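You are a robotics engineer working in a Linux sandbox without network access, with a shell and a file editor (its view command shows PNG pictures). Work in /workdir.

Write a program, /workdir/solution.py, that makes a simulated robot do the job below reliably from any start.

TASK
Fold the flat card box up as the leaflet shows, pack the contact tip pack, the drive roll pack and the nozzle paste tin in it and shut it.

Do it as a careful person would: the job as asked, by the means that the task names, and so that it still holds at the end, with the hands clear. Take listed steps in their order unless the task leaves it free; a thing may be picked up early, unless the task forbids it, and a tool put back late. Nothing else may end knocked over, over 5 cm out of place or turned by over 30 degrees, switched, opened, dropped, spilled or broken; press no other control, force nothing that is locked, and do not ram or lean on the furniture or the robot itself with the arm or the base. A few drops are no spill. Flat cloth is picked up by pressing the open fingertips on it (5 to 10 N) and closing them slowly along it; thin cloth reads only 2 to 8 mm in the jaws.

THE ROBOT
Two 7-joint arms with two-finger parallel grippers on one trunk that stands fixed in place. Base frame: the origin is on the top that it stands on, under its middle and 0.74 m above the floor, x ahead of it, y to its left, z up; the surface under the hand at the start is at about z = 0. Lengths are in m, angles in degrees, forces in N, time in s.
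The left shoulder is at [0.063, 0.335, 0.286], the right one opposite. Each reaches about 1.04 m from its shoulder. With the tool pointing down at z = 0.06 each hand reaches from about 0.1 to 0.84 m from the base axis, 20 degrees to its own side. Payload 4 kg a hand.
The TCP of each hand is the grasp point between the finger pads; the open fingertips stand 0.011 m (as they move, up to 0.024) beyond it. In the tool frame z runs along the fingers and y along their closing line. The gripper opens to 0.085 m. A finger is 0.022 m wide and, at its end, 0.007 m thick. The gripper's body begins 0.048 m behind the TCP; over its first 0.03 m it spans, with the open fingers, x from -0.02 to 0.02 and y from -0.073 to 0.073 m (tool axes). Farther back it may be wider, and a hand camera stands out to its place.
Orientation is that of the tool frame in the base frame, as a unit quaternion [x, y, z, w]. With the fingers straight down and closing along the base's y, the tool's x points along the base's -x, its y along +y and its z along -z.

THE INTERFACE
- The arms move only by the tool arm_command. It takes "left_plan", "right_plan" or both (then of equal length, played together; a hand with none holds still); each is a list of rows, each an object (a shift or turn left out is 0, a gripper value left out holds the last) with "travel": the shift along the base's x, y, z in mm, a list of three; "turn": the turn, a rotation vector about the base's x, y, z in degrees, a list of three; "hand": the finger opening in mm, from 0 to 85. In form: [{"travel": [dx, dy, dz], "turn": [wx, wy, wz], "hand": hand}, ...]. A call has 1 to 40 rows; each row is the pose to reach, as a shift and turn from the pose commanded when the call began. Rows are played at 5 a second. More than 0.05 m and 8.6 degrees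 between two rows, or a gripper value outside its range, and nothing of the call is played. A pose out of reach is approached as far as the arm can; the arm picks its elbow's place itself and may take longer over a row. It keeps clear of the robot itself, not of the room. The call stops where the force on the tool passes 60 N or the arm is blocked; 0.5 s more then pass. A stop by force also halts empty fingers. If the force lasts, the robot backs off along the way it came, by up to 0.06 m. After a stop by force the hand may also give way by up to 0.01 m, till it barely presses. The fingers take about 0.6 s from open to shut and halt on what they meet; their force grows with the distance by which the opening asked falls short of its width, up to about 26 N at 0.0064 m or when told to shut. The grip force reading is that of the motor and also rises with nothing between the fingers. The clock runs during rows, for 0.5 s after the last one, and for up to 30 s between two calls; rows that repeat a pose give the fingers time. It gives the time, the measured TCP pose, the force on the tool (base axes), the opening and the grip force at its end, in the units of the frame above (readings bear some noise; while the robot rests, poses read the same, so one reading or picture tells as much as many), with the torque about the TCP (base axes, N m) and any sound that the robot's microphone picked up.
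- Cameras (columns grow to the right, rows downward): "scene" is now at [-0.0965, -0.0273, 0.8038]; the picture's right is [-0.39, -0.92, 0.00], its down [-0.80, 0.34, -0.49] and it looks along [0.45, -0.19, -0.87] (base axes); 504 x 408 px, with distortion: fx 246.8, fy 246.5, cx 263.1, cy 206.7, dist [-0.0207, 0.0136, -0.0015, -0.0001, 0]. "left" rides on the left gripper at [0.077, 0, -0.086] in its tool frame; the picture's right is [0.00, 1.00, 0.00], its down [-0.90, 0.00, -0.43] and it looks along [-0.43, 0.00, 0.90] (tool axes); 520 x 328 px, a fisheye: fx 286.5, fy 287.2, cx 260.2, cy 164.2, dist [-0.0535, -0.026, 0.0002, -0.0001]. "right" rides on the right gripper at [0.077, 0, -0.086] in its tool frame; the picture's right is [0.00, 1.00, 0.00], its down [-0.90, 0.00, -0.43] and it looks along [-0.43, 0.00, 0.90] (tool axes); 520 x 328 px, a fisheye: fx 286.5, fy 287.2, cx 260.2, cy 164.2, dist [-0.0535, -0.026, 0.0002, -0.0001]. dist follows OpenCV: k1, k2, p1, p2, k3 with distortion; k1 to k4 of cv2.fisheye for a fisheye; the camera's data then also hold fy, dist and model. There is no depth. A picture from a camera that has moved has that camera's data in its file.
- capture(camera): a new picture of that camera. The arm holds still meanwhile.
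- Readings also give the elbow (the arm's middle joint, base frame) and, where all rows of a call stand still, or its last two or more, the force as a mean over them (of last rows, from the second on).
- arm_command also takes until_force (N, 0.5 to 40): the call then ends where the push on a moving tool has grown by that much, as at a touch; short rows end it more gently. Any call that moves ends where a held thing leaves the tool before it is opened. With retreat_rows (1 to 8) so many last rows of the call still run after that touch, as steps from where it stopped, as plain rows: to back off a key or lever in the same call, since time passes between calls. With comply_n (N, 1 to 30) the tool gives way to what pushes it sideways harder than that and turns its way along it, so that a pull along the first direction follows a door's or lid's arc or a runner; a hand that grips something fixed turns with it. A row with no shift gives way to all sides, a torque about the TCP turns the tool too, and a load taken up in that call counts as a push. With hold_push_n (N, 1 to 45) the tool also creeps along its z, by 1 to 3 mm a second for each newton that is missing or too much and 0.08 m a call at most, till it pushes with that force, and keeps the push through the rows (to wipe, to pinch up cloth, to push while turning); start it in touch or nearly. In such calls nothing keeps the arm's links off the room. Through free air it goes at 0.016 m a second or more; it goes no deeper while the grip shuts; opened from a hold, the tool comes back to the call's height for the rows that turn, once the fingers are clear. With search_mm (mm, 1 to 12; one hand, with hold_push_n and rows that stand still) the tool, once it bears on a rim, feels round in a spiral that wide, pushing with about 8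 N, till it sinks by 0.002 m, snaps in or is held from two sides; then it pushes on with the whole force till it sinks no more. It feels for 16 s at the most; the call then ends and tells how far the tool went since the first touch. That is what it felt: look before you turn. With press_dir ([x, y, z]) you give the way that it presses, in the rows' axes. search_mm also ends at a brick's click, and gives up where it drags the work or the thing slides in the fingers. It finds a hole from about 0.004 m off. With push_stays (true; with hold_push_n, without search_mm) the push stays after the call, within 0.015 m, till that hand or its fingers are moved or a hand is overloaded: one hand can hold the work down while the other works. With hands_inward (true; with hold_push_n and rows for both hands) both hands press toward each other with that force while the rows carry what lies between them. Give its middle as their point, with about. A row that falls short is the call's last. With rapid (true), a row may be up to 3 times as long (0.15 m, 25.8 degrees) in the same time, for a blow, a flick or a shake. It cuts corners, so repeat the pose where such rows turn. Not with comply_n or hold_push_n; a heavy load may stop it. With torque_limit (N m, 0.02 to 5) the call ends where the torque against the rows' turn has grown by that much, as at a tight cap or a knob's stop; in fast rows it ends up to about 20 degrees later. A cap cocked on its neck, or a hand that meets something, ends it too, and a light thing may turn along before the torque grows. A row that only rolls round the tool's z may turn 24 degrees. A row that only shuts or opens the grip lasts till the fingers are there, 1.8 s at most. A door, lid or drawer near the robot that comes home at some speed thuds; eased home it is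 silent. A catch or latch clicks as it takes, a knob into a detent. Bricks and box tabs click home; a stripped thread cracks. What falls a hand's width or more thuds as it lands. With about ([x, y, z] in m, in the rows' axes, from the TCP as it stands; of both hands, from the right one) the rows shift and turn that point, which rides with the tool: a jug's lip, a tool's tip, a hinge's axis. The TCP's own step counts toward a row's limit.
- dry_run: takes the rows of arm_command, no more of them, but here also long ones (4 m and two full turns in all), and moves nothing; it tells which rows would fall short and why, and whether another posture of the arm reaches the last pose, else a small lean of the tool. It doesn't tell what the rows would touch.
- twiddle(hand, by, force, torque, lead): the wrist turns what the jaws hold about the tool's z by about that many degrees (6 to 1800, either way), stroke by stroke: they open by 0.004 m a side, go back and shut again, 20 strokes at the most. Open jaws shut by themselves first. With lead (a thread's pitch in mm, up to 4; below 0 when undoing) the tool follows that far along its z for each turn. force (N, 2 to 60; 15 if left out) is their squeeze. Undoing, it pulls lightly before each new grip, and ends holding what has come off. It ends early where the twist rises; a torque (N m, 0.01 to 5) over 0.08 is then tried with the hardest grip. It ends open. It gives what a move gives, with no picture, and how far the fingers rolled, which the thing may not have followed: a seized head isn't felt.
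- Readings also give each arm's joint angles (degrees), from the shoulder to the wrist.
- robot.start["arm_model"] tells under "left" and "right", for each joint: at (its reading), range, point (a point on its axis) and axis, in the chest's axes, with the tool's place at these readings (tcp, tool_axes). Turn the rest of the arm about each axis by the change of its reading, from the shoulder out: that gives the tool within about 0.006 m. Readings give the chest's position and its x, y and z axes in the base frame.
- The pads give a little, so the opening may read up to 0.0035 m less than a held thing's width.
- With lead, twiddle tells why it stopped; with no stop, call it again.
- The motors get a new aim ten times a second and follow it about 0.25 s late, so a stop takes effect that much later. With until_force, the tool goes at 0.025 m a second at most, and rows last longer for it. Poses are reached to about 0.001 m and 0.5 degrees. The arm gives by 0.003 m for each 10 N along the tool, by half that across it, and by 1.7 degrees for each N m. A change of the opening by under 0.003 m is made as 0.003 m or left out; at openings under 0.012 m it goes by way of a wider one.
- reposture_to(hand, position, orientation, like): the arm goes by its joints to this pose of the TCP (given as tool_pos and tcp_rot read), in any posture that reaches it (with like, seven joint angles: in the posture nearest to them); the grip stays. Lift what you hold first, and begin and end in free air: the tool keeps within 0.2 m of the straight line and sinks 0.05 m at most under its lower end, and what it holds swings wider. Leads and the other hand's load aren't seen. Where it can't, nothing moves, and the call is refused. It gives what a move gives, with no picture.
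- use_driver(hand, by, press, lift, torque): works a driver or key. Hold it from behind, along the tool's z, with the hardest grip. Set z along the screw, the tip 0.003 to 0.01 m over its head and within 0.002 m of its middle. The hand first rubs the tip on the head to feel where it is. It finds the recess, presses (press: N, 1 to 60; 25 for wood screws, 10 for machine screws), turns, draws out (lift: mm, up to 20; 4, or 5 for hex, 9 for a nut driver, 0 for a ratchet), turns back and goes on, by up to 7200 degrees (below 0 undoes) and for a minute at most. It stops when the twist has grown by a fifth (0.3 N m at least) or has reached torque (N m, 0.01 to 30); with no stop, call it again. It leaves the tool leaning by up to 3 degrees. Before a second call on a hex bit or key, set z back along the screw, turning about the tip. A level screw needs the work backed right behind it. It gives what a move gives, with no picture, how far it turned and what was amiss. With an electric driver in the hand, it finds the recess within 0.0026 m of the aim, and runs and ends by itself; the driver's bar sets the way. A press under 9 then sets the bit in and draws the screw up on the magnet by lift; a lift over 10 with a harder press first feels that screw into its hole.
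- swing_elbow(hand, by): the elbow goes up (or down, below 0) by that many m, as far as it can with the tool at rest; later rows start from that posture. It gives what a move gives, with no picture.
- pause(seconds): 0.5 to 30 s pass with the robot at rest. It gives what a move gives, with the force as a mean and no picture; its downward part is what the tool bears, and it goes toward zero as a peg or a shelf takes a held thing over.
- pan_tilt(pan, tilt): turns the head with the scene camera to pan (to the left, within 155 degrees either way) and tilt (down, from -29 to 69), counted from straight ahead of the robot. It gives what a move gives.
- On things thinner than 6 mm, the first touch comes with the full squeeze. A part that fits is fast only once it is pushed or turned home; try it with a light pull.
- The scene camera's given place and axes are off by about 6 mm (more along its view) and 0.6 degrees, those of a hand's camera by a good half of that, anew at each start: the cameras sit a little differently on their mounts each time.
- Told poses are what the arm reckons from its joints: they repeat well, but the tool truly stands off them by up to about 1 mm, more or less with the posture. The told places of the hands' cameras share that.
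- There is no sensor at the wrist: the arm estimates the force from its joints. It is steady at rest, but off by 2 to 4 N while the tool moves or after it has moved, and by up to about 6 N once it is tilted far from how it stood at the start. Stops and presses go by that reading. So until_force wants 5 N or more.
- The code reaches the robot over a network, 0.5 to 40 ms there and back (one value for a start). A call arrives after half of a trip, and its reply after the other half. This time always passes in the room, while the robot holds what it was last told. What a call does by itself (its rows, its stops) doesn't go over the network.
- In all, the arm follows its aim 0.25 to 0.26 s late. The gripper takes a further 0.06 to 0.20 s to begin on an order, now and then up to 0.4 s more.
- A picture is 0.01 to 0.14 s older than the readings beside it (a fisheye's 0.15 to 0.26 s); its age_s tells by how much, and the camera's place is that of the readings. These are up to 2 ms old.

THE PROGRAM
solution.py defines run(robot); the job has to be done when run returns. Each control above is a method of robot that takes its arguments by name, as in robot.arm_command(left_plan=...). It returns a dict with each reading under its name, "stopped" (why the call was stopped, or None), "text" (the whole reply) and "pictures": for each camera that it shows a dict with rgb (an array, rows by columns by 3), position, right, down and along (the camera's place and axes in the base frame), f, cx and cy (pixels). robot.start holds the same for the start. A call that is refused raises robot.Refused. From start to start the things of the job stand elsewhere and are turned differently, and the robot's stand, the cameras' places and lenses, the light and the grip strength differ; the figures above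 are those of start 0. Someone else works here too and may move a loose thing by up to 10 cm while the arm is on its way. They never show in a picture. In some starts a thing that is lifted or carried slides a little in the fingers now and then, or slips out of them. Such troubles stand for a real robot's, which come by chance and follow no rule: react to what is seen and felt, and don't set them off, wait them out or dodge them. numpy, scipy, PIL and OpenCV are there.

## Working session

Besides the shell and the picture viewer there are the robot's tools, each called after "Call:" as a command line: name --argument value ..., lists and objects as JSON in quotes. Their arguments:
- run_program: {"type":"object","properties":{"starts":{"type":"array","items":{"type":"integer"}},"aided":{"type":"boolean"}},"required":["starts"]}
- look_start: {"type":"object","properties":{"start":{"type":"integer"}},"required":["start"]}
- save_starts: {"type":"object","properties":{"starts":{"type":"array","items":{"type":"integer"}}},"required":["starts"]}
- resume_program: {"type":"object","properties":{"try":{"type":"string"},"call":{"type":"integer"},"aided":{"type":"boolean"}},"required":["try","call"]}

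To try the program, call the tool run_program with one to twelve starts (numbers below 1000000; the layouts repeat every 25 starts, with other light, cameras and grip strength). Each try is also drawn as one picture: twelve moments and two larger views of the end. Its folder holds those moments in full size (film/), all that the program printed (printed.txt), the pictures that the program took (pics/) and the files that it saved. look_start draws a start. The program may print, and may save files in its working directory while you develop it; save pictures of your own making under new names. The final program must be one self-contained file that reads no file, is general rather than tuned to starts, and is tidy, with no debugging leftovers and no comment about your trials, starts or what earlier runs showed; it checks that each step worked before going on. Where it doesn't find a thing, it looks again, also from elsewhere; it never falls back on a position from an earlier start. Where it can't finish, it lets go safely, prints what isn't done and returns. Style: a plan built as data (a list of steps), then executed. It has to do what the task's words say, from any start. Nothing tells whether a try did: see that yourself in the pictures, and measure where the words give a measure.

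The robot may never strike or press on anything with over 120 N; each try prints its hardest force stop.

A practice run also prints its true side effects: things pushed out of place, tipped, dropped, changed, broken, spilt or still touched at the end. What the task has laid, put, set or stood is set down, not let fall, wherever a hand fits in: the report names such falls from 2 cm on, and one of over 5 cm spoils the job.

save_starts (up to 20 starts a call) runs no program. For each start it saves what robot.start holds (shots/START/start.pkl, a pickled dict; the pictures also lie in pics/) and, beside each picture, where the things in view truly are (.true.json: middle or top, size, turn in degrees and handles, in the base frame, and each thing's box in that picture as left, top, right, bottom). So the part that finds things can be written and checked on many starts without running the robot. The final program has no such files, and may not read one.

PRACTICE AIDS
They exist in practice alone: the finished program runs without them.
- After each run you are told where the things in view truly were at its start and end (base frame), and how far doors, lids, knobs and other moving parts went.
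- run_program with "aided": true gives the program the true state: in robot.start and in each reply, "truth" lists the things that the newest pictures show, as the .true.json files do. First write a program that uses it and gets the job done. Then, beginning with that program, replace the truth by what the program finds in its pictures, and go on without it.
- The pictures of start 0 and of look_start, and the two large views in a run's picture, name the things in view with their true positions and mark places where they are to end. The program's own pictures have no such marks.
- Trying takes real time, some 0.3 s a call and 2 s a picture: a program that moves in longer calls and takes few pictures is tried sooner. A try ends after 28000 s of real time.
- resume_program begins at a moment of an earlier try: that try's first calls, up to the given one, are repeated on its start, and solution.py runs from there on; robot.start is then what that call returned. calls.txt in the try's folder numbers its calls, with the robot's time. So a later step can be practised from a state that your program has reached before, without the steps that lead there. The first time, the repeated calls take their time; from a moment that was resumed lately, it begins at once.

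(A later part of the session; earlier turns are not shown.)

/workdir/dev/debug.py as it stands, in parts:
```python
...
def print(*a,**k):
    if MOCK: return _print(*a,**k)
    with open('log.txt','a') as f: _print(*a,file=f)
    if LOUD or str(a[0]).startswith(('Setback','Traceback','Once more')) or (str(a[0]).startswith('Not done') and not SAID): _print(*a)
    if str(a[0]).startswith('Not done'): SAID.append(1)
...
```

```bash
cd /workdir && cat src/g_ops.py
```

```text
# ---------------------------------------------------------------- ways to work on the box

def crease_frame(name, slide=0):
    """On the table under a crease of the flat blank, with x toward the panel's free edge."""
    panel = PANELS[name]
    along = np.cross(Z, panel.out)
    return pose(panel.hinge * vec(1, 1, 0) + slide * along, np.column_stack([panel.out, along, Z]))


def tip_extent(axes, direction):
    """Half the extent of the shut fingertips in a direction."""
    return 11 * abs(axes[:, 0] @ direction) + 7 * abs(axes[:, 1] @ direction)


def stances(camera_sides, leans=(0, -12, 12, -24, 24)):
    """Hand axes for work on a crease along y, each with its cost."""
    return [(upright(side, Y, lean), abs(lean) / 160) for side in camera_sides for lean in leans]


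def raised_blocks(states):
    """The blocks of all panels that stand off the table in any of the states."""
    blocks = {frame.round().tobytes(): (frame, half)
              for angles in states for frame, half in panel_blocks(angles) if frame[2, 2] < 0.99}
    return list(blocks.values())


def clear_ways(ways, poses, blocks, margin):
    """Those of the ways whose poses [way, pose, 4, 4] keep the hand clear of the blocks."""
    balls, room = hand_balls(poses, np.array([[way.opening] for way in ways], float)), np.full(len(ways), np.inf)
    for block in blocks:
        room = np.minimum(room, (block_distance(balls, *block) - HAND_BALLS[:, 3]).min((1, 2)))
    return [way for way, clear in zip(ways, room > margin) if clear]


def holding_ways(xs, ys, states, leans=(12, 26, 40)):
    """Ways to press the card down with shut fingers, clear of the panels in all of the states."""
    ways = []
    for lean, bearing, spin in product(leans, range(0, 360, 45), range(0, 360, 90)):
        axes = upright(turn(Z, bearing + spin) @ X, turn(Z, bearing) @ X, lean)
        for x, y in product(xs, ys):
            down = pose([x, y, CARD + tip_extent(axes, Z)], axes)
            ways.append(Way(np.array([shifted(down, 75 * Z), down]), cost=lean / 300))
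    poses = np.array([[shifted(way.poses[1], rise * Z) for rise in (0, 30)] for way in ways])
    return clear_ways(ways, poses, raised_blocks(states), 5)


def viewing_ways(point, nearest):
    """Ways to aim a hand's camera at a point from well above."""
    ways = []
    for (lean, bearing), spin, distance in product(
            [(0, 0), *product((20, 40, 60), range(0, 360, 45))], range(0, 360, 30), (nearest, nearest + 120)):
        axes = upright(turn(Z, spin) @ X, turn(Z, bearing) @ X, lean)
        sight = axes @ LENS_AXIS
        place = point - distance * sight - axes @ LENS_PLACE
        if place[2] > 130:
            ways.append(Way(pose(place, axes)[None], 85, 1 + sight[2] + (distance - nearest) / 900))
    return ways


def lifting_ways(name, length, slides, keys, opening=0):
    ways = []
    for slide, (axes, cost) in product(slides, stances((Y, -Y))):
        frame = crease_frame(name, slide)
        poses = [frame @ pose([out, 0, up], turn(Y, sum(lean)) @ axes)
                 for out, up, *lean in [(length + 14, 80), (length + 14, 3)] + keys]
        ways.append(Way(np.array(poses), opening, cost + abs(slide) / 600, {"frame": frame, "axes": axes}))
    return ways


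class Stroke:
    """Poses of the working hand in the plane across a crease."""

    def __init__(self, way, box):
        self.frame, self.axes = box @ way.detail["frame"], way.detail["axes"]
        self.out = self.frame[:3, 0]

    def at(self, out, up, opening=0, lean=0):
        """The back of the inner finger is `out` from the crease and its tip `up`; the wrist leans outward."""
        tilt = turn(Y, lean)
        axes = tilt @ self.axes
        place = vec(out, 0, up + tip_extent(self.axes, Z)) + (tip_extent(self.axes, X) + opening / 2) * tilt[:, 0]
        return self.frame @ pose(place + tip_retreat(opening) * axes[:, 2], axes), opening


class PadStroke(Stroke):
    """The same for the pad of the outer finger; the hand leans so that the inner finger clears flat card."""

    def at(self, out, up, opening=70, lean=5):
        cosine, sine = cos_sin(lean)
        return super().at(out - (7 + opening) * cosine, up + (14 + opening) * sine, opening, lean)


def arc(stroke, centre, radius, angles):
    cosine, sine = cos_sin(angles)
    return [stroke.at(out, up) for out, up in zip(centre[0] + radius * cosine, centre[1] + radius * sine)]


def tip_up(rig, hand, stroke, crease, length, first, last):
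    """Lifts a panel from one angle to another by friction on its edge, so that it stays ajar for a finger to get behind."""
    edge, height = vec(crease, 0) + length * np.array(cos_sin(first))
    rig.move(hand, stroke.at(edge + 7, 8))
    table = rig.bear(hand, stroke.at(edge + 7, 0)[0], -4 * Z, 6)
    stroke.frame = shifted(stroke.frame, table[:3, 3] - stroke.at(edge + 7, 0)[0][:3, 3])
    rig.move(hand, rig.loaded(hand, stroke.at(edge + 1, 0)[0], -2 * stroke.out - 2 * Z), step=4)
    caught = rig.bear(hand, stroke.at(edge, 0)[0], -15 * stroke.out - 3 * Z, 9)
    off = (caught - stroke.at(edge, 0)[0])[:3, 3] @ stroke.out
    angles, centre = first + (last - first) * np.linspace(0, 1, 18) ** 1.3, (crease + min(off, -1.5), -height)
    radials = [cosine * stroke.out + sine * Z for cosine, sine in zip(*cos_sin(angles))]
    rig.move(hand, *[rig.loaded(hand, point, -np.interp(a, (20, 55), (15, 10)) * radial)
                     for (point, _), a, radial in zip(arc(stroke, centre, length, angles), angles, radials)], step=14)
    log('   tip up',round(first),'off',round(off,1),'table',round(stroke.frame[2,3],1),'top force',round(rig.force(hand)@radials[-1],1))
    rig.move(hand, *arc(stroke, centre, length + vec(3, 8, 10), first + (last - first) * vec(.9, .65, .4)), step=14)
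    rig.move(hand, stroke.at(crease + length + 14, 40), stroke.at(crease + length + 14, 80))


def fold_over(rig, hand, stroke, length, angle, dwell):
    """Sweeps a panel that stands ajar far past upright and holds it there, so that it springs back to upright."""
    def on_face(a):
        cosine, sine = cos_sin(a)
        return stroke.at((length - 14) * cosine + 1.5 * sine, 1.5 + (length - 14) * sine - 1.5 * cosine)

    rig.move(hand, stroke.at(length + 9, 25), stroke.at(length + 7, 2.5), step=15)
    rig.move(hand, *arc(stroke, (0, -11), length - 1.5, np.arange(18, 86, 8)), *map(on_face, np.linspace(92, angle, 8)), step=8)
    rig.insist(hand)
    rig.wait(dwell)
    log('   overfold',rig.force(hand),(rig.measured(hand)-on_face(angle)[0])[:3,3]@stroke.frame[:3,:3])
    rig.move(hand, *map(on_face, np.linspace(angle, 80, 5)[1:]), stroke.at(22, 32), stroke.at(22, 80))


def ear_ways(sx, sy):
    """The shut fingers sweep an ear in by its foot, open and squeeze it flat against the side, and then pinch the side upright."""
    ways = []
    for side, (outward, endward, cost) in product((Y, -Y), ((18, 0, 0), (18, 12, .03), (18, 24, .12), (24, -8, .15))):
        def at(out, along, up, lean=2):
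            axes = turn(Y, lean) @ upright(side, sx * sy * Y, endward)
            return crease_frame(("side", sx)) @ pose([out, sx * sy * (EAR_Y + along), up + 11 * abs(axes[2, 0])], axes)

        def sweep(angle, opening=0):
            (cosine, sine), late = cos_sin(angle), np.clip((angle - 35) / 30, 0, 1)
            radius = 46 - 4 * late
            return at(9 - radius * sine - 7 * late + opening / 2, 12.5 + radius * cosine, 11 + 13 * late,
                      outward + (2 - outward) * late), opening

        shut, astride = (at(-2, -34, 26), 0), at(-0.5, -36, 26, -1)
        moves = [
            [(at(74, 42, 75, outward), 0), at(54, 42, 12, outward)],
            [sweep(angle) for angle in range(-39, 66, 13)],
            [sweep(65, opening) for opening in (14, 28, 42, 56, 64, 64)],
            [sweep(80, 64), sweep(90, 64), at(-8, 2, 25)] + [(at(out, along, 26), opening) for out, along, opening in (
                (-14, -4, 52), (-15, -12, 48), (-14, -20, 42), (-10, -27, 30), (-6, -32, 16))] + [shut, shut, shut],
            [(at(-2, -34, 26), 36), at(-2, -34, 26), at(-8, -36, 36), *[at(-21, -36, 36)] * 4, at(-8, -36, 50), at(-2, -36, 66)],
            [at(0, -36, 66), astride, *[(astride, 0)] * 4, *[(astride, 30)] * 2, at(0, -36, 85)]]
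        keys = [moves[0][0][0], moves[0][1], sweep(35)[0], sweep(65)[0], sweep(90, 64)[0], shut[0], moves[-1][-1]]
        ways.append(Way(np.array(keys), 40, cost, {"moves": moves}))
    return ways


def carried(frame, waypoints):
    return [(frame @ point[0], point[1]) if isinstance(point, tuple) else frame @ point for point in waypoints]


def fold_ear(rig, hand, way, box):
    for k, waypoints in enumerate(way.detail["moves"]):
        rig.move(hand, *carried(box, waypoints), step=30 if k == 0 else 12)


def pinching_ways(walls):
    """Ways to take hold of a raised wall from above."""
    ways = []
    for name, slide, (axes, cost) in product(walls, (0, -25, 25), stances((Y, -Y), (0, -15, 15, -30, 30))):
        grip = crease_frame(name, slide) @ pose([-3.5 * (name == "front"), 0, 24 + tip_extent(axes, Z)], axes)
        ways.append(Way(np.array([shifted(grip, 62 * Z), grip]), 45, cost + abs(slide) / 500))
    return ways


# Strokes on the front wall, as (out, up, opening, lean); those that iron its top crease give the force in place of the opening.
SWING_UP = [(20, 80), (-12, 86), (-30, 80), (10, 88), (50, 90, 0, 8)]
STAND_UP = [(out, up, 0, 24) for out, up in (
    (84, 46), (82, 20), (66, 8), (50, 9), (39, 22), (23, 36), (11, 44), (1, 48), (1, 64), (-7, 66))]
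IRON = [(-9, 66, (5, 9), 24), (-11, 62, (12, 21), 24), (-12, 59.5, (11, 24), 22), (-12, 55, (3, 28), 4)]
GATHER = [(-16, 59), (-17, 60, 24), (-17, 60, 48), (-17, 60, 70),
          (-17, 59, 70, 20), (-18, 59, 54, 20), (-24, 58, 44, 20), (-38, 54, 46, 16)]
CATCH = [(-30, 135, 80, 26), (-30, 135, 80, 26), (-34, 76, 80, 26), (-52, 81, 78, 26), (-66, 77, 70, 24), (-53, 61, 52, 19)]
ROLL_DOWN = [(-47, 49, 48, 13), (-51, 45, 50, 12), (-49, 36, 45, 6), (-45, 28, 43),
             (-41, 21, 40, -5), (-39, 13, 40, -8), (-37, 6, 39, -8)]
SQUEEZE = [(-32, 6, 32, -7), (-26, 6, 24, -5), (-20, 6.5, 16, -3)]


def swing_front(rig, hand, stroke):
    """Gets behind the inner wall where it stands ajar and swings the whole front up, which then stays half way."""
    rig.move(hand, stroke.at(118, 6))
    rig.move(hand, stroke.at(103, 6), *arc(stroke, (0, -20), 96, np.arange(20, 66, 5)), step=8)
    rig.move(hand, *[stroke.at(*point) for point in SWING_UP], step=12)


def iron_top(rig, hand, stroke):
    """Stands the front wall up and presses its narrow top flat. Else the inner wall's crease may take all of the bend."""
    rig.move(hand, stroke.at(84, 84, 0, 16))
    rig.push(hand, *[stroke.at(*point) for point in STAND_UP])
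    rig.move(hand, *[rig.loaded(hand, stroke.at(out, up, 0, lean)[0], -inward * stroke.out - down * Z)
                     for out, up, (inward, down), lean in IRON], step=4)
    rig.wait(3)
    peek('ironed',('front','top','inner','side'))


def lock_front(rig, hand, stroke, approach):
    """Rolls the inner wall down over the ears, pinches it home by its foot and presses it down till both tabs click into the floor."""
    def astride(up, opening=10):
        return stroke.at(-10.5 - opening / 2, up, opening)

    pinch = [(astride(up)[0], 0) for up in (7, 7, 8, 10)]
    rig.push(hand, *[stroke.at(*point) for point in approach + ROLL_DOWN], limit=24)
    rig.move(hand, *[stroke.at(*point) for point in SQUEEZE], *pinch, step=8)
    peek('squeezed',('front','top','inner','side'))
    for opening, push in ((8.5, 10), (7.5, 16), (7, 22), (8.5, 16)) * 2:
        if rig.opening(hand) < 10.5:
            rig.move(hand, *[astride(10, 14)] * 2, astride(26, 14), *[astride(26, opening)] * 3, step=8)
            rig.move(hand, *[rig.loaded(hand, astride(26, opening)[0], -push * Z)] * 2, step=2)
        else:
            rig.move(hand, *[astride(7, np.clip(rig.opening(hand) + 1, 15, 40))] * 4, *pinch, step=3)
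        log('   lock', opening, round(rig.opening(hand), 1), rig.force(hand), rig.clicks)
        if rig.clicks >= 2:
            break
    rig.move(hand, *[astride(22, 30)] * 2, astride(85, 30))


def lid_point(back, lid, radius):
    """Where a point of the lid is, out from the back wall's crease and up, for the angles of the two creases."""
    return WALL_HEIGHT * np.array(cos_sin(back)) + radius * np.array(cos_sin(back + lid))


def raise_back(rig, hand, pad):
    """Takes hold of the lid by its raised flap, stands the back wall upright by it and lays the lid down again."""
    def held(back, lid, longer=0, higher=0):
        return pad.at(*lid_point(back, lid, FLAP_Y - LID_Y + longer) + (0, 22 + higher), 0, 0)[0]

    crease = FLAP_Y - WALL_Y
    rig.move(hand, *[pad.at(crease + 48, 70, 70, 8)] * 2, pad.at(crease + 48, 8, 70, 8), step=20)
    rig.move(hand, *[pad.at(crease + out, *rest) for out, *rest in ((33, 8, 60, 8), (24, 15, 48, 7), (14, 20, 32, 5), (5, 22, 16, 2))],
             *[(held(0, 0), 0)] * 4, step=6)
    peek('gripped')
    if rig.opening(hand) < 1.2:
        raise Trouble("the fingers missed the lid's flap")
    rig.move(hand, *[held(*angles) for angles in np.vstack([np.linspace((2, 8), (14, 56), 6), np.linspace((22, 52), (90, 22), 9)])],
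             held(90, 22, 1), held(90, 22, 1))
    peek('upright')
    rig.move(hand, *[held(*angles, -1) for angles in np.linspace((80, 22), (30, 15), 7)],
             *[held(*angles, 0, 5) for angles in np.linspace((25, 12), (0, 0), 5)])
    rig.move(hand, *[pad.at(crease + 41, 60, 70, 0)] * 3, pad.at(crease + 45, 140, 70, 0))


def on_lid(back, lid, radius=52):
    """A point of the lid's outer face, out from the back wall's crease and up."""
    return lid_point(back, lid, radius) + CARD / 2 * np.array(cos_sin(back + lid - 90))


# The finger lifts the lid by its end and slides down it while it is upright. From there it drags the back wall
# up first, for the wings would land on the ears if the lid came over before that.
LIFT_LID = [on_lid(back, lid, FLAP_Y - LID_Y + 1.5) - (0, 27) for back, lid in np.linspace((7, 9), (50, 38), 10)]
PUSH_OVER = [(*on_lid(back, lid, radius), 0, lean) for back, lid, radius, lean in (
    (50, 40, 118, 8), (50, 40, 105, 24), (48, 42, 50, 24), (62, 32, 51, 20),
    (76, 35, 52, 10), (90, 40, 52, 0), (90, 47, 52, 0), (90, 54, 52, 0))]
ON_LEDGE, OFF_LEDGE = (-5.6, 58.5, 0, 24), [(6, 64, 0, 24), (22, 80, 0, 16), (24, 86, 0, 8)]
TUCK_IN = [(out, up, 0, 8) for out, up in ((10, 84), (2, 76), (-6, 68), (-11, 63), (-13, 61), (-13, 61))]


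def pushing_ways():
    ways = []
    for axes, cost in stances((X, -X), (0, -14, 14, -26, 26)):
        way = Way(None, 0, cost, {"frame": crease_frame("back"), "axes": axes})
        keys = [(215, 110), (212, 20), LIFT_LID[4], LIFT_LID[-1], PUSH_OVER[2], PUSH_OVER[-1], on_lid(90, 90)]
        ways.append(replace(way, poses=np.array([Stroke(way, np.eye(4)).at(*key)[0] for key in keys])))
    return ways


def tucking_ways():
    """Ways to rest the fingertips on the double front wall, from where they can go on to tuck the flap in."""
    ways = []
    for axes, cost in stances((X,), (0, -12, 12, -22, 22)):
        way = Way(None, 0, cost, {"frame": crease_frame("front"), "axes": axes})
        keys = [(-5.6, 104, 0, 24), ON_LEDGE, OFF_LEDGE[-1], TUCK_IN[-1]]
        ways.append(replace(way, poses=np.array([Stroke(way, np.eye(4)).at(*key)[0] for key in keys])))
    return ways


def shut_lid(rig, hand, stroke, tuck):
    """One hand pushes the lid over and down while the other holds the tray and then guides the flap in."""
    def press(angles, force=0):
        rig.push(hand, *[rig.loaded(hand, stroke.at(*on_lid(90, lid))[0], -force * Z) for lid in angles])

    holder = OTHER[hand]
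    rig.move(hand, *[stroke.at(*point) for point in [(212, 20)] + LIFT_LID], step=12)
    rig.push(hand, *[stroke.at(*point) for point in PUSH_OVER])
    peek('over')
    rig.move(holder, *[tuck.at(*point) for point in OFF_LEDGE], step=10)
    press((58, 63))
    rig.move(holder, *[tuck.at(*point) for point in TUCK_IN], step=6)
    peek('tucked')
    press(range(66, 82, 3), 3)
    peek('in')
    rig.move(holder, tuck.at(0, 62, 0, 8), tuck.at(30, 75, 0, 12))
    peek('let go')
    press((83, 86, 88, 90, 92, 92), 4)
    peek('home')
    rig.wait(5)


def grasp(span, lean):
    """The pose of a hand that holds an item across its length (span 0) or width (span 1), in the item's frame."""
    axes = upright(X, X, lean)
    return flat_pose(0, 0, 90 - 90 * span) @ pose(vec(0, 0, 3 + 11 * abs(axes[2, 0])) + 8 * axes[:, 2] * vec(1, 1, 0), axes)


class PackingJob(Job):
    """Takes an item by one of the grasps from where it lies to one of some places, given in the box frame with their costs.

    The pairs of hand and grasp that have been tried are dearer."""

    def __init__(self, name, places, grasps, tried, shape, scene):
        item, rise, self.tried = ITEMS[name], 80 * Z, tried
        self.room = replace(scene, items={other: frame for other, frame in scene.items.items() if other != name})

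        def ways(frames, yaws, spare):
            frames = [(frame @ flat_pose(0, 0, yaw), cost) for (frame, cost), yaw in product(frames, yaws)]
            holds = {(span, lean): grasp(span, lean) for span, lean in grasps}
            return [Way(np.array([shifted(frame @ hold, rise), frame @ hold]), min(item.size[span] + spare, 85),
                        cost + abs(lean) / 100 + 0.1 * (1 - span), {"grasp": (span, lean), "width": item.size[span], "item": frame})
                    for (frame, cost), ((span, lean), hold) in product(frames, holds.items())]

        picks = [way for spare, cost in ((24, 0), (12, 0.2))
                 for way in ways([(scene.place_of(name), cost)], range(0, 360, 30 if item.round else 180), spare)]
        places = ways(places, (0, 180), 8)
        self.picks = {hand: rate(hand, picks, np.eye(4), self.room) for hand in HANDS}
        super().__init__(clear_ways(places, np.array([way.poses for way in places]), raised_blocks([shape]), -3), [], [shape],
                         hands=tuple(hand for hand in HANDS if self.picks[hand]))

    def choose(self, box, scene):
        best, blocks = Choice(), [(box @ frame, half) for frame, half in raised_blocks([scene.angles])]
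        for hand in self.hands:
            picks = clear_ways(self.picks[hand], np.array([way.poses for way in self.picks[hand]]), blocks, 0)
            picks = {pick.detail["grasp"]: pick for pick in picks[::-1]}
            for place in rate(hand, self.works, box, self.room):
                pick = picks.get(place.detail["grasp"], Way(None))
                merit = min(place.merit, pick.merit + 0.4) + 0.1 * pick.merit - 0.1 * self.tried.count((hand, place.detail["grasp"]))
                if merit > best.merit and pick.hand:
                    best = Choice(replace(pick, detail={**pick.detail, "place": place}), None, merit)
        return best


def slide_by_wall(rig, hand, grip, start, goal):
    rig.move(hand, shifted(start @ grip, 62 * Z), start @ grip)
    rig.grip(hand, 0)
    rig.move(hand, *[between(start, goal, share) @ grip for share in np.linspace(0, 1, 13)[1:]], step=15)
    rig.grip(hand, 30)
    rig.nudge(hand, 62 * Z)


def drag_flat(rig, hand, grip, start, goal):
    rig.move(hand, shifted(start @ grip, 6 * Z))
    rig.bear(hand, start @ grip, -16 * Z, 12)
    rig.nudge(hand, (goal - start)[:3, 3], step=8)
    rig.nudge(hand, 80 * Z)
```

```bash
cd /workdir && python3 - <<'E'
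import json,numpy as np
np.set_printoptions(precision=1,suppress=True,linewidth=160)
for run,ranges in (('097_start2026',((926,940),(957,968),(1008,1016),(1052,1059),(1073,1087))),('097_start1000',((180,194),)),('097_start213',((1025,1041),))):
  L=[json.loads(l) for l in open(f'runs/{run}/contact.txt')]
  for a,b in ranges:
    print(run,a,b)
    for r in L:
        if a<=r['t']<=b and (r['w']<0.08 and r['w']>0.02 or r['stop']):
            m=np.array(r['m']); print('  ',r['h'],r['t'],m[:3,3],m[:3,2],'w',round(r['w']*1000,1),np.array(r['q']),r['stop'] and r['stop'][:40])
E
cat runs/097_start2026/printed.txt | head -30
```

```text
097_start2026 926 940
   right 927.1 [253.4 375.   35.5] [-0.1  0.2 -1. ] w 66.2 [  71.6   64.     0.8   46.2   -9.    60.3 -140.5] None
   right 928.8 [253.3 375.2   4.8] [-0.1  0.2 -1. ] w 66.2 [  71.6   66.2    0.8   47.1   -9.3   57.2 -140. ] None
   right 930.4 [253.8 375.5   5.5] [-0.1  0.2 -1. ] w 42.1 [  71.6   66.2    0.8   47.1   -9.3   57.3 -140. ] None
   right 931.6 [253.5 375.   85.2] [-0.1  0.2 -1. ] w 42.1 [  71.8   61.2    1.5   43.    -9.2   66.3 -141.2] None
   left 934.0 [313.2 541.8 340. ] [-0. -0. -1.] w 0.0 [-28.2   2.3  12.7  93.7  -0.5  84.3   0.8] stopped (right hand): the held thing lef
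   right 934.0 [239.4 306.1 165.6] [-0.3  0.2 -0.9] w 0.0 [  60.3   52.4  -11.9   50.1   -9.8   74.8 -110.9] stopped (right hand): the held thing lef
097_start2026 957 968
   right 958.0 [241.7 309.    2.9] [-0.  0. -1.] w 66.2 [  74.2   64.2    0.6   50.7   -0.6   65.  -122.6] None
   right 959.6 [241.7 309.3   3.3] [-0.  0. -1.] w 42.1 [  74.2   64.1    0.6   50.9   -0.7   64.8 -122.6] None
   right 960.7 [241.7 308.5  82.4] [-0.  0. -1.] w 42.1 [  74.3   59.1    0.9   46.7   -0.9   74.1 -122.5] None
   right 962.8 [230.8 229.1  48.6] [-0.1 -0.1 -1. ] w 42.1 [ 72.7  55.9   2.9  61.1  -5.   70.8 -98.7] None
   left 966.1 [313.1 541.9 339.9] [-0. -0. -1.] w 0.0 [-28.2   2.3  12.7  93.7  -0.5  84.3   0.8] stopped (right hand): the held thing lef
   right 966.1 [242.4 182.4 101.4] [-0.  -0.1 -1. ] w 0.0 [ 72.3  45.5   2.9  72.4  -1.2  68.  -45.3] stopped (right hand): the held thing lef
097_start2026 1008 1016
   left 1008.1 [390.2 330.4 340.2] [ 0.  0. -1.] w 29.9 [  8.1   2.    8.8  94.   -0.3  83.8 -89.3] None
   right 1008.1 [239.8 181.5  33.2] [ 0. -0. -1.] w 66.2 [ 70.5  46.7  -0.2  84.7   0.5  48.6 -56.2] None
   left 1009.8 [390.2 330.4 340.2] [ 0.  0. -1.] w 29.9 [  8.1   2.    8.8  94.   -0.3  83.8 -89.3] None
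   right 1009.8 [239.5 181.5   2.9] [ 0. -0. -1.] w 66.2 [ 70.6  49.5  -0.2  85.6   0.5  44.9 -56.3] None
   left 1011.5 [390.3 330.4 340.2] [ 0.  0. -1.] w 29.9 [  8.1   2.    8.8  94.   -0.3  83.8 -89.3] None
   right 1011.5 [239.4 181.4   3.1] [ 0. -0. -1.] w 42.1 [ 70.6  49.5  -0.2  85.6   0.5  44.9 -56.3] None
   left 1012.6 [390.3 330.4 340.2] [ 0.  0. -1.] w 29.9 [  8.1   2.    8.8  94.   -0.3  83.8 -89.3] None
   right 1012.6 [239.8 181.   83.4] [ 0. -0. -1.] w 42.1 [ 70.5  42.4  -0.2  82.4   0.4  55.2 -56.2] None
   left 1014.9 [390.3 330.4 340.2] [ 0.  0. -1.] w 29.9 [  8.1   2.    8.8  94.   -0.3  83.8 -89.3] stopped (right hand): the held thing lef
   right 1014.9 [227.5 142.5  86.5] [-0. -0. -1.] w 0.0 [ 68.1  38.8  -2.2  89.4   0.1  53.4 -30.7] stopped (right hand): the held thing lef
097_start2026 1052 1059
   left 1053.1 [482.7 176.2 200. ] [ 0.  0. -1.] w 29.9 [ 19.9  23.3   0.   92.8   0.1  63.6 -90. ] None
   right 1053.1 [230.6 147.7   5.5] [ 0.2  0.1 -1. ] w 66.2 [ 77.7  42.4   3.4 104.9  14.1  24.4 -53.6] None
   left 1054.7 [482.7 176.2 200. ] [ 0.  0. -1.] w 29.9 [ 19.9  23.3   0.   92.9   0.1  63.6 -90. ] None
   right 1054.7 [230.8 147.5   5.5] [ 0.2  0.1 -1. ] w 42.1 [ 77.7  42.4   3.3 104.9  14.1  24.4 -53.6] None
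   left 1055.8 [482.7 176.2 200. ] [ 0.  0. -1.] w 29.9 [ 19.9  23.3   0.   92.8   0.1  63.6 -90. ] None
   right 1055.8 [230.5 147.1  85.9] [ 0.2  0.1 -1. ] w 42.1 [ 76.2  33.6   1.1 101.8  12.5  36.3 -50.8] None
   left 1057.5 [482.7 176.2 200.1] [ 0.  0. -1.] w 29.9 [ 19.9  23.3   0.   92.8   0.1  63.6 -90. ] stopped (right hand): the held thing lef
   right 1057.5 [236.  130.6  86.1] [ 0.1  0.1 -1. ] w 0.0 [ 73.1  32.4   0.2 103.8   9.9  35.7 -39.9] stopped (right hand): the held thing lef
097_start2026 1073 1087
   left 1074.6 [232.6 132.1   2.4] [ 0.  0. -1.] w 65.9 [ 49.2  30.9   0.5 140.5  -0.7   8.6 -87.3] None
   left 1076.2 [232.4 131.9   3.4] [ 0.  0. -1.] w 42.1 [ 49.3  30.7   0.6 140.3  -0.7   9.2 -87.3] None
   left 1077.4 [233.1 131.8  83.4] [-0.  0. -1.] w 42.1 [ 50.   15.3   1.5 135.6  -0.6  29.3 -87.2] None
   left 1079.1 [233.1 131.8  83.1] [-0.  0. -1.] w 42.1 [ 50.   15.3   1.5 135.6  -0.6  29.2 -87.1] None
   left 1084.3 [234.2  81.9  99.6] [-0.1 -0.  -1. ] w 42.1 [ 48.8  18.5  -0.2 125.4  -8.1  39.4  -1.2] None
   left 1086.6 [261.9  10.   86.6] [-0. -0. -1.] w 42.1 [ 56.   25.7  -1.9 115.6   1.2  38.7  31.8] None
097_start1000 180 194
   right 181.1 [ 437.9 -365.3   82.9] [ 0.  0. -1.] w 64.3 [ -4.7  26.1   1.1 115.8  -0.8  38.1  21.2] None
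   right 182.3 [ 437.9 -365.3   82.9] [ 0.  0. -1.] w 67.2 [ -4.7  26.1   1.1 115.8  -0.8  38.1  21.2] None
   right 183.4 [ 437.9 -365.3   82.9] [ 0.  0. -1.] w 67.2 [ -4.7  26.1   1.1 115.8  -0.8  38.1  21.2] None
   right 184.4 [ 437.9 -365.3   82.9] [ 0.  0. -1.] w 67.2 [ -4.7  26.1   1.1 115.8  -0.8  38.1  21.2] None
   right 185.7 [ 438.9 -364.8   32.3] [-0. -0. -1.] w 67.2 [ -5.2  32.7   0.4 118.1  -0.5  29.3  22.8] None
   right 187.4 [ 439.3 -365.     2.9] [ 0.  0. -1.] w 67.2 [ -5.2  36.7   0.3 119.   -0.5  24.2  22.8] None
   right 188.8 [ 439.4 -365.     3. ] [ 0.  0. -1.] w 42.4 [ -5.4  36.7   0.2 119.   -0.5  24.2  22.9] None
   right 189.9 [ 438.8 -364.8   83.2] [ 0.  0. -1.] w 42.4 [ -5.5  26.1   0.1 115.6  -0.2  38.2  22.6] None
   left 192.0 [ 244.4 -162.3   80.2] [ 0.  0. -1.] w 0.0 [ 67.7  41.1  -2.8  86.1   2.3  53.  153.3] stopped (right hand): the held thing lef
   right 192.0 [ 568.  -457.    85.6] [-0.  0. -1.] w 0.0 [-13.7  40.4   0.7  86.2  -0.6  53.8  30.3] stopped (right hand): the held thing lef
097_start213 1025 1041
   right 1025.7 [128.3 108.   82.5] [ 0. -0. -1.] w 48.5 [ 80.2  32.3  -1.3 103.6   1.3  44.2 -52.2] None
   right 1026.9 [128.4 108.   82.5] [ 0. -0. -1.] w 74.2 [ 80.2  32.3  -1.4 103.6   1.3  44.2 -52.2] None
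   right 1029.0 [128.4 108.   82.5] [ 0. -0. -1.] w 74.2 [ 80.2  32.3  -1.4 103.6   1.3  44.2 -52.2] None
   right 1030.0 [128.4 108.   82.5] [ 0. -0. -1.] w 74.2 [ 80.2  32.3  -1.4 103.6   1.3  44.2 -52.2] None
   right 1031.5 [131.6 107.4  32.7] [ 0. -0. -1.] w 74.2 [ 79.8  37.7  -1.2 105.9   1.5  36.6 -52. ] None
   right 1033.2 [132.4 107.8   3.3] [ 0. -0. -1.] w 74.2 [ 79.9  41.2  -1.1 106.7   1.6  32.3 -52. ] None
   right 1034.8 [132.4 107.8   3.2] [ 0. -0. -1.] w 49.2 [ 79.8  41.1  -1.1 106.7   1.6  32.2 -51.9] None
   right 1035.9 [131.9 107.9  82.9] [ 0. -0. -1.] w 49.2 [ 79.6  32.3  -1.5 103.4   1.4  44.3 -51.8] None
   left 1039.6 [139.2 772.6 200.3] [ 0.  0. -1.] w 0.0 [-79.   23.3   1.4  92.8  -0.6  63.8 -89.4] stopped (right hand): the held thing lef
   right 1039.6 [ 213.3 -139.2   46.1] [-0.6 -0.  -0.8] w 0.0 [ 27.7  41.4  -2.2 115.  -17.2  58.  -52.9] stopped (right hand): the held thing lef
Setback: the arm stopped (right hand): the held thing left the tool; the commanded pose is now the measured one
Once more: pack the contact tip pack
Setback: the arm stopped (right hand): the held thing left the tool; the commanded pose is now the measured one
Once more: pack the contact tip pack
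Setback: the arm stopped (right hand): the held thing left the tool; the commanded pose is now the measured one
Once more: pack the contact tip pack
Setback: the arm stopped (right hand): the held thing left the tool; the commanded pose is now the measured one
Once more: pack the contact tip pack
```

```bash
cd /workdir && for d in runs/09[0-7]_*; do n=$(cat $d/printed.txt 2>/dev/null| grep -c "left the tool"); [ "$n" != 0 ] && echo $d $n; done; echo; cat runs/095_start2026/printed.txt; echo; cat runs/095_start1000/printed.txt
```

```text
runs/094_start125 1
runs/095_start12286 1
runs/095_start7156 1
runs/097_start1000 1
runs/097_start2026 4
runs/097_start213 1

Done: raise the right side
Done: raise the left side
Done: fold the right front ear in
Done: fold the left front ear in
Done: fold the right back ear in
Done: fold the left back ear in
Done: roll the front wall over the ears and lock it
Done: bend the lid's flap up as a handle
Done: fold the back wall up and lay the lid back
Done: fold the lid's flap
Done: fold the lid's left wing
Done: fold the lid's right wing
Setback: the contact tip pack is not where it was
Once more: pack the contact tip pack
Setback: the contact tip pack is not where it was
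Once more: pack the contact tip pack
Setback: the contact tip pack is not where it was
Once more: pack the contact tip pack
Setback: the contact tip pack is not where it was
Once more: pack the contact tip pack
Setback: the contact tip pack is not where it was
Once more: pack the contact tip pack
Setback: the contact tip pack is not where it was
Once more: pack the contact tip pack
Setback: the contact tip pack is not where it was
Once more: pack the contact tip pack
Setback: the contact tip pack is not where it was
Once more: pack the contact tip pack
Setback: the contact tip pack is not where it was
Not done: pack the contact tip pack
Not done: pack the drive roll pack
Not done: pack the nozzle paste tin
Not done: shut the lid and tuck it in

Done: raise the right side
Setback: the drive roll pack is not where it was
Done: set the drive roll pack aside
Done: set the contact tip pack aside
Done: set the nozzle paste tin aside
Done: raise the left side
Done: fold the right front ear in
Done: fold the left front ear in
Done: fold the left back ear in
Done: fold the right back ear in
Done: roll the front wall over the ears and lock it
Done: bend the lid's flap up as a handle
Done: fold the back wall up and lay the lid back
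Done: fold the lid's flap
Done: fold the lid's left wing
Done: fold the lid's right wing
Done: pack the contact tip pack
Done: pack the drive roll pack
Done: pack the nozzle paste tin
Done: shut the lid and tuck it in
```

```bash
cd /workdir && export OMP_NUM_THREADS=1 OPENBLAS_NUM_THREADS=1 && python3 dev/final.py && wc solution.py && cp solution.py final_v2.py && cp -r src src_v4 && cat src/a_geometry.py src/b_arm.py src/c_world.py
```

```text
never used: ['run', '_']
undefined: set()
  unused in job {'scene'}
  unused in act {'choice'}
  unused in act {'choice'}
  unused in crowding {'scene'}
2418 lines; over 140: []
suspicious: []
  2418  14510 119740 solution.py
"""Fold a flat mailer box, pack three spares in it and shut it.

Lengths are in mm and angles in degrees. A pose is a 4x4 matrix; that of a hand has its origin
at the tip of the shut fingers. The box frame lies under the middle of the box's floor, with y
toward the lid.
"""
import re
from contextlib import suppress
from dataclasses import dataclass, field, replace
from functools import cached_property
from itertools import compress, product

import cv2
import numpy as np
from scipy import linalg, ndimage, optimize
from scipy.spatial.transform import Rotation

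X, Y, Z = np.eye(3)
HANDS = ("left", "right")
OTHER = {"left": "right", "right": "left"}


class Trouble(Exception):
    """A step did not go as it should."""


class OutOfReach(Trouble):
    """The robot would not go all the way."""


class NoRoute(Trouble):
    """No way through free air was found."""


# ---------------------------------------------------------------- geometry

def vec(*values):
    return np.array(values, float)


def norm(v):
    return np.sqrt(np.einsum("...i,...i", v, v))


def unit(v):
    return v / norm(v)[..., None]


def cos_sin(angle):
    return np.cos(np.radians(angle)), np.sin(np.radians(angle))


def turn(axis, angle):
    return cv2.Rodrigues(unit(axis) * np.radians(angle))[0]


def pose(place, axes=np.eye(3)):
    result = np.eye(4)
    result[:3, :3], result[:3, 3] = axes, place
    return result


def flat_pose(x, y, yaw):
    return pose([x, y, 0], turn(Z, yaw))


def yaw_of(frame):
    return np.degrees(np.arctan2(frame[1, 0], frame[0, 0]))


def apply(frame, points):
    return points @ frame[:3, :3].T + frame[:3, 3]


def unapply(frame, points):
    return (points - frame[:3, 3]) @ frame[:3, :3]


def about(point, axis, angle):
    rotation = turn(axis, angle)
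    return pose(point - rotation @ point, rotation)


def shifted(frame, shift):
    return pose(shift) @ frame


def upright(camera_side, toward=X, lean=0):
    """Axes of a hand that points down, with its wrist leaning `toward` a level direction."""
    return turn(np.cross(Z, toward), lean) @ np.column_stack([camera_side, np.cross(-Z, camera_side), -Z])


def between(first, last, share):
    spin = Rotation.from_matrix(last[:3, :3] @ first[:3, :3].T).as_rotvec()
    return pose(first[:3, 3] + share * (last[:3, 3] - first[:3, 3]),
                Rotation.from_rotvec(share * spin).as_matrix() @ first[:3, :3])


def apart(first, last):
    """Distance and angle between two poses."""
    cosine = (np.trace(last[:3, :3] @ first[:3, :3].T) - 1) / 2
    return np.linalg.norm(last[:3, 3] - first[:3, 3]), np.degrees(np.arccos(np.clip(cosine, -1, 1)))


def placed(frames, points):
    """The points [m, 3] in each of the frames [n, 4, 4]."""
    return points @ np.swapaxes(frames[:, :3, :3], 1, 2) + frames[:, None, :3, 3]


def grid_frames(origin, xs, ys, yaws):
    """The origin, shifted and turned about itself in all combinations."""
    x, y, yaw = np.meshgrid(xs, ys, np.radians(yaws), indexing="ij")
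    frames = np.tile(np.eye(4), x.shape + (1, 1))
    frames[..., :3, :3], frames[..., 0, 3], frames[..., 1, 3] = spin_matrix(yaw, 0, 1), x, y
    return origin @ frames


def spin_matrix(angle, i, j):
    """Rotations from one axis toward another, by angles in radians."""
    result = np.zeros(np.shape(angle) + (3, 3))
    result[..., 3 - i - j, 3 - i - j] = 1
    result[..., i, i] = result[..., j, j] = np.cos(angle)
    result[..., j, i] = np.sin(angle)
    result[..., i, j] = -np.sin(angle)
    return result


def block_distance(points, frame, half):
    beyond = np.abs(unapply(frame, points)) - half
    largest = np.maximum(np.maximum(beyond[..., 0], beyond[..., 1]), beyond[..., 2])
    return norm(np.maximum(beyond, 0)) + np.minimum(largest, 0)


def rod_distance(points, start, end, radius):
    along, offset = end - start, points - start
    share = np.clip(offset @ along / (along @ along), 0, 1)
    return norm(offset - share[..., None] * along) - radius


# ---------------------------------------------------------------- the arms

SHOULDER = {"left": vec(60, 330, 285.8), "right": vec(60, -330, 285.8)}
JOINT_SIGN = {"left": vec(-1, 1, 1, 1, 1, 1, 1), "right": vec(1, 1, -1, 1, -1, 1, -1)}
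JOINT_LOW = vec(-175, -126, -175, 2, -175, -117, -175)
JOINT_HIGH = vec(175, 126, 175, 145, 175, 117, 175)
UPPER_ARM, FOREARM, WRIST_TO_TIP, TCP_TO_TIP = 420.8, 314.3, 333.5, 24.0
SWIVELS = vec(0, -15, 15, -30, 30, -50, 50)
ARM_RADIUS = 50
LENS_PLACE, LENS_AXIS = vec(77, 0, -110), vec(-0.43, 0, 0.9)

# Balls that cover the hand: x, y, distance behind the tip, radius, share of the opening added to y.
HAND_BALLS = np.array(
    [(0, side * y, back, radius, side * share) for side in (-1, 1) for y, back, radius, share in
     ((3.5, 10, 10, .5), (4, 29, 12, .5), (12, 52, 18, .5), (40, 84, 24, .13), (32, 108, 26, .15))]
    + [(0, 0, 85, 24, 0), (0, 0, 135, 41, 0), (-38, 0, 127, 24, 0), (78, 0, 124, 25, 0), (57, -24, 178, 30, 0),
       (57, 24, 178, 30, 0), (0, 0, 185, 47, 0), (0, 0, 235, 48, 0), (0, 0, 285, 50, 0), (0, 0, 333, 54, 0)])
BALL_RADII = np.r_[HAND_BALLS[:, 3], np.full(9, ARM_RADIUS)]


def tip_retreat(opening):
    """How far the fingertips draw back along the hand as they open."""
    return 57.15 * (0.9947 - np.sqrt(1 - (opening / 114.3 - 0.103) ** 2))


def swing(first, second):
    """Rotation about z by one angle and then about y by another, in radians."""
    return spin_matrix(first, 0, 1) @ spin_matrix(second, 2, 0)


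def forward(hand, joints):
    """Hand poses and elbows for joint angles."""
    q = np.moveaxis(np.radians(joints * JOINT_SIGN[hand]), -1, 0)
    upper = swing(q[0], q[1])
    fore = upper @ swing(q[2], q[3])
    tool = fore @ swing(q[4], q[5]) @ spin_matrix(q[6], 0, 1) * vec(-1, -1, 1)
    elbow = SHOULDER[hand] + UPPER_ARM * upper[..., 2]
    poses = np.zeros(tool.shape[:-2] + (4, 4))
    poses[..., :3, :3], poses[..., 3, 3] = tool, 1
    poses[..., :3, 3] = elbow + FOREARM * fore[..., 2] + WRIST_TO_TIP * tool[..., 2]
    return poses, elbow


def inverse(hand, poses, swivels=SWIVELS):
    """Joint angles [..., swivel, wrist flip, 7], elbows [..., swivel, 3] and the reach to spare."""
    reach = poses[..., None, :3, 3] - WRIST_TO_TIP * poses[..., None, :3, 2] - SHOULDER[hand]
    length = np.linalg.norm(reach, axis=-1, keepdims=True)
    line, span = reach / length, np.clip(length, 120, UPPER_ARM + FOREARM - 0.5)
    along = (UPPER_ARM ** 2 - FOREARM ** 2 + span ** 2) / (2 * span)
    up = unit(Z - line * line[..., 2:])
    cosine, sine = cos_sin(swivels[:, None])
    upper = along * line + np.sqrt(UPPER_ARM ** 2 - along ** 2) * (cosine * up + sine * np.cross(line, up))
    ahead = np.where((upper[..., :2] * line[..., :2]).sum(-1) < 0, -1, 1)
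    q1 = np.arctan2(ahead * upper[..., 1], ahead * upper[..., 0])
    q2 = ahead * np.arccos(np.clip(upper[..., 2] / UPPER_ARM, -1, 1))
    frame = swing(q1, q2)
    fore = np.einsum("...ji,...j->...i", frame, unit(span * line - upper))
    q3, q4 = np.arctan2(fore[..., 1], fore[..., 0]), np.arccos(np.clip(fore[..., 2], -1, 1))
    rest = np.swapaxes(frame @ swing(q3, q4), -1, -2) @ (poses[..., None, :3, :3] * vec(-1, -1, 1))
    joints = [np.stack([q1, q2, q3, q4, np.arctan2(flip * rest[..., 1, 2], flip * rest[..., 0, 2]),
                        flip * np.arccos(np.clip(rest[..., 2, 2], -1, 1)),
                        np.arctan2(flip * rest[..., 2, 1], -flip * rest[..., 2, 0])], -1) for flip in (1, -1)]
    return (np.degrees(np.stack(joints, -2)) * JOINT_SIGN[hand], SHOULDER[hand] + upper,
            UPPER_ARM + FOREARM - length[..., 0, 0])


def nearest_posture(hand, target, joints):
    options = inverse(hand, target, np.arange(-120, 121, 2.))[0].reshape(-1, 7)
    return options[np.argmin(((options - joints) ** 2).sum(-1))]


def compliance(hand, joints):
    """How far the fingertips give under a force, as a matrix in mm for each N."""
    poses = forward(hand, np.vstack([joints, joints + 0.01 * np.eye(7)]))[0]
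    levers, axes = (poses[1:, :3, 3] - poses[0, :3, 3]) / np.radians(0.01), poses[0, :3, :3]
    return 0.95e-6 * levers.T @ levers + axes @ np.diag([0.18, 0.18, 0.32]) @ axes.T


def hand_balls(poses, opening):
    local = np.stack(np.broadcast_arrays(
        HAND_BALLS[:, 0], HAND_BALLS[:, 1] + HAND_BALLS[:, 4] * np.asarray(opening)[..., None], -HAND_BALLS[:, 2]), -1)
    return local @ np.swapaxes(poses[..., :3, :3], -1, -2) + poses[..., None, :3, 3]


def arm_balls(hand, poses, elbow):
    wrist = poses[..., :3, 3] - WRIST_TO_TIP * poses[..., :3, 2]
    return np.stack([elbow + share * (wrist - elbow) for share in (.8, .6, .4, .2, 0)]
                    + [elbow + share * (SHOULDER[hand] - elbow) for share in (.17, .34, .5, .67)], -2)


def body_balls(hand, joints, opening):
    poses, elbow = forward(hand, joints)
    return np.concatenate([hand_balls(poses, opening), arm_balls(hand, poses, elbow)], -2)


def body_gap(first, second):
    """Clearance between each of some bodies [n, balls, 3] and each of some others [m, balls, 3]."""
    a, b = first.reshape(-1, 3), second.reshape(-1, 3)
    gaps = np.sqrt(np.maximum((a * a).sum(1)[:, None] + (b * b).sum(1) - 2 * a @ b.T, 0))
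    gaps = gaps.reshape(first.shape[:2] + second.shape[:2]) - BALL_RADII
    return (gaps.min(3) - BALL_RADII[:, None]).min(1)


# ---------------------------------------------------------------- the box and the room

CARD = 3.0
SIDE_X, EAR_Y, WALL_Y, WALL_HEIGHT, WALL_TOP = 86.5, 73.3, 76.6, 53.0, 7.0
LID_Y, FLAP_Y, WING_X, TUCK = 129.6, 273.0, 82.0, 45.0
INNER_EDGE, TAB = -188.0, 3.0


@dataclass
class Panel:
    parent: str
    hinge: np.ndarray    # a point of the crease, in the flat blank
    out: np.ndarray      # from the crease toward the free edge
    outline: np.ndarray


def blank_panels():
    def panel(parent, hinge, out, outline):
        return Panel(parent, vec(*hinge, CARD / 2), out, np.array([(*point, CARD / 2) for point in outline], float))

    def both_halves(half):
        return half + [(-x, y) for x, y in reversed(half)]

    top, inner, edge = -WALL_Y - WALL_HEIGHT, -WALL_Y - WALL_HEIGHT - WALL_TOP, SIDE_X + WALL_HEIGHT
    panels = {
        "floor": panel(None, (0, 0), X, both_halves([(SIDE_X, -WALL_Y), (SIDE_X, WALL_Y)])),
        "front": panel("floor", (0, -WALL_Y), -Y, both_halves([(88, top), (88, -WALL_Y)])),
        "top": panel("front", (0, top), -Y, both_halves([(83.2, inner), (83.2, top)])),
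        "inner": panel("top", (0, inner), -Y, both_halves([(80.3, INNER_EDGE), (83.2, inner)])),
        "back": panel("floor", (0, WALL_Y), Y, both_halves([(88, WALL_Y), (88, LID_Y)])),
        "lid": panel("back", (0, LID_Y), Y, both_halves([(WING_X, LID_Y), (WING_X, FLAP_Y)])),
        "flap": panel("lid", (0, FLAP_Y), Y, both_halves([(77.6, FLAP_Y), (65.5, FLAP_Y + TUCK)]))}
    for sx in (1, -1):
        panels["side", sx] = panel("floor", (sx * SIDE_X, 0), sx * X, [
            (sx * SIDE_X, -EAR_Y), (sx * edge, -EAR_Y), (sx * edge, EAR_Y), (sx * SIDE_X, EAR_Y)])
        for sy in (1, -1):
            panels["ear", sx, sy] = panel(("side", sx), (sx * SIDE_X, sy * EAR_Y), sy * Y, [
                (sx * x, sy * y) for x, y in ((89.5, EAR_Y), (137.7, EAR_Y), (137.7, 113.5), (128, 132.7), (89.5, 132.7))])
        panels["wing", sx] = panel("lid", (sx * WING_X, 200), sx * X, [
            (sx * x, y) for x, y in ((82, 135), (97, 141.5), (113, 159), (127, 185), (127, 248.5), (82, 267))])
    return panels


def slab_planes(outline):
    """The faces of a convex panel as outward normals and offsets, repeated to a fixed number."""
    normals = unit(np.cross(np.roll(outline, -1, 0) - outline, Z))
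    normals *= np.sign(((outline - outline.mean(0)) * normals).sum(1))[:, None]
    return np.resize(np.vstack([(*Z, CARD), (*-Z, 0), np.column_stack([normals, (normals * outline).sum(1)])]), (8, 4))


PANELS = blank_panels()
PANEL_PLANES = np.array([slab_planes(panel.outline) for panel in PANELS.values()])


def panel_frames(angles):
    """For each panel, what takes a point of the flat blank to its place in the box frame."""
    frames = {None: np.eye(4)}
    for name, panel in PANELS.items():
        frames[name] = frames[panel.parent] @ about(panel.hinge, np.cross(panel.out, Z), angles.get(name, 0))
    return frames


def panel_blocks(angles):
    frames, blocks = panel_frames(angles), []
    for name, panel in PANELS.items():
        low, high = panel.outline.min(0), panel.outline.max(0)
        blocks.append((frames[name] @ pose((low + high) / 2), (high - low + CARD * Z) / 2))
    return blocks


def card_points(angles, spacing=14):
    """Points along the outlines of all panels, in the box frame."""
    frames, points = panel_frames(angles), []
    for name, panel in PANELS.items():
        for a, b in zip(panel.outline, np.roll(panel.outline, -1, 0)):
            points.append(apply(frames[name], np.linspace(a, b, int(np.linalg.norm(b - a) / spacing) + 1, endpoint=False)))
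    return np.vstack(points)


LEAFLET_FACE = np.array([(-210, -96.5, 0), (210, -96.5, 0), (210, 56, 265), (-210, 56, 265)], float)
LEAFLET_PLANES = np.array([(1, 0, 0, 210), (-1, 0, 0, 210), (0, 0, 1, 266), (0, -1, 0, 96.5), (0, 1, 0, 96.5),
                           (0, -0.867, 0.499, 84), (0, 0.989, 0.151, 97)])
TRUNK_RODS = [(vec(0, 0, -50), vec(0, 0, 40), 56), (vec(-15, 0, 100), vec(-170, 0, 780), 37),
              (vec(-170, 0, 800), vec(-97, 0, 800), 90)] + [(top * vec(1, 1, 0), top, 52) for top in SHOULDER.values()]
TRUNK_BALLS = np.array([(*point, radius)
                        for start, end, radius in TRUNK_RODS[:2] + TRUNK_RODS[3:] + [(vec(0, 0, 85), vec(70, 0, 85), 32)]
                        for point in np.linspace(start, end, int(norm(end - start) / 30) + 1) if point[2] > 20])
TRUNK_PLATE = (pose([-25, 0, 85]), vec(120, 32, 16))


@dataclass
class Scene:
    """What is known of the bench and the things on it."""
    bench: np.ndarray = None         # its frame, with y toward the back wall
    bench_half: np.ndarray = None
    leaflet: np.ndarray = None
    box: np.ndarray = None
    angles: dict = field(default_factory=dict)
    items: dict = field(default_factory=dict)

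    def place_of(self, name):
        if name not in self.items:
            raise Trouble(f"the {name} has been lost from sight")
        return self.items[name]

    def inset(self, points):
        """How far inside the bench's edges the points are."""
        local = np.abs(unapply(self.bench, points))
        return np.minimum(self.bench_half[0] - local[..., 0], self.bench_half[1] - local[..., 1])

    def distance(self, points, card=False):
        """From the points to the trunk, the back wall, the leaflet and the items. Flat card slides under the trunk."""
        gaps = [rod_distance(points, *rod) for rod in TRUNK_RODS] + [block_distance(points, *TRUNK_PLATE)]
        if card:
            gaps = [np.where(points[..., 2] < CARD, 99, np.min(gaps, 0))]
        rail = np.interp(points[..., 2], (140, 190, 260, 310), (8, 45, 45, 8))
        gaps.append(self.bench_half[1] - rail - unapply(self.bench, points)[..., 1])
        local = unapply(self.leaflet, points)
        gaps.append(np.max([local @ plane[:3] - plane[3] for plane in LEAFLET_PLANES], 0))
        gaps += [ITEMS[name].distance(points, frame) for name, frame in self.items.items()]
        return np.min(gaps, 0)

    def box_distance(self, points):
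        local = unapply(self.box, points)
        return np.min([block_distance(local, *block) for block in panel_blocks(self.angles)], 0)


@dataclass
class Item:
    size: np.ndarray
    tint: tuple    # weights of warmth and greenness, and the least that their sum is on its coloured parts
    round: bool = False
    bright_from: float = 0    # below this height it mirrors the table

    def distance(self, points, frame):
        if self.round:
            local = unapply(frame, points)
            return np.maximum(norm(local[..., :2]) - self.size[0] / 2, local[..., 2] - self.size[2])
        return block_distance(points, frame, self.size * vec(.5, .5, 1))


ITEMS = {"contact tip pack": Item(vec(62, 42, 18), (-1, -1, 0.62)),
         "drive roll pack": Item(vec(75, 40, 18), (-0.1, 1, 0.18)),
         "nozzle paste tin": Item(vec(50, 50, 19), (0.15, -1, 0.33), True, 12)}
```

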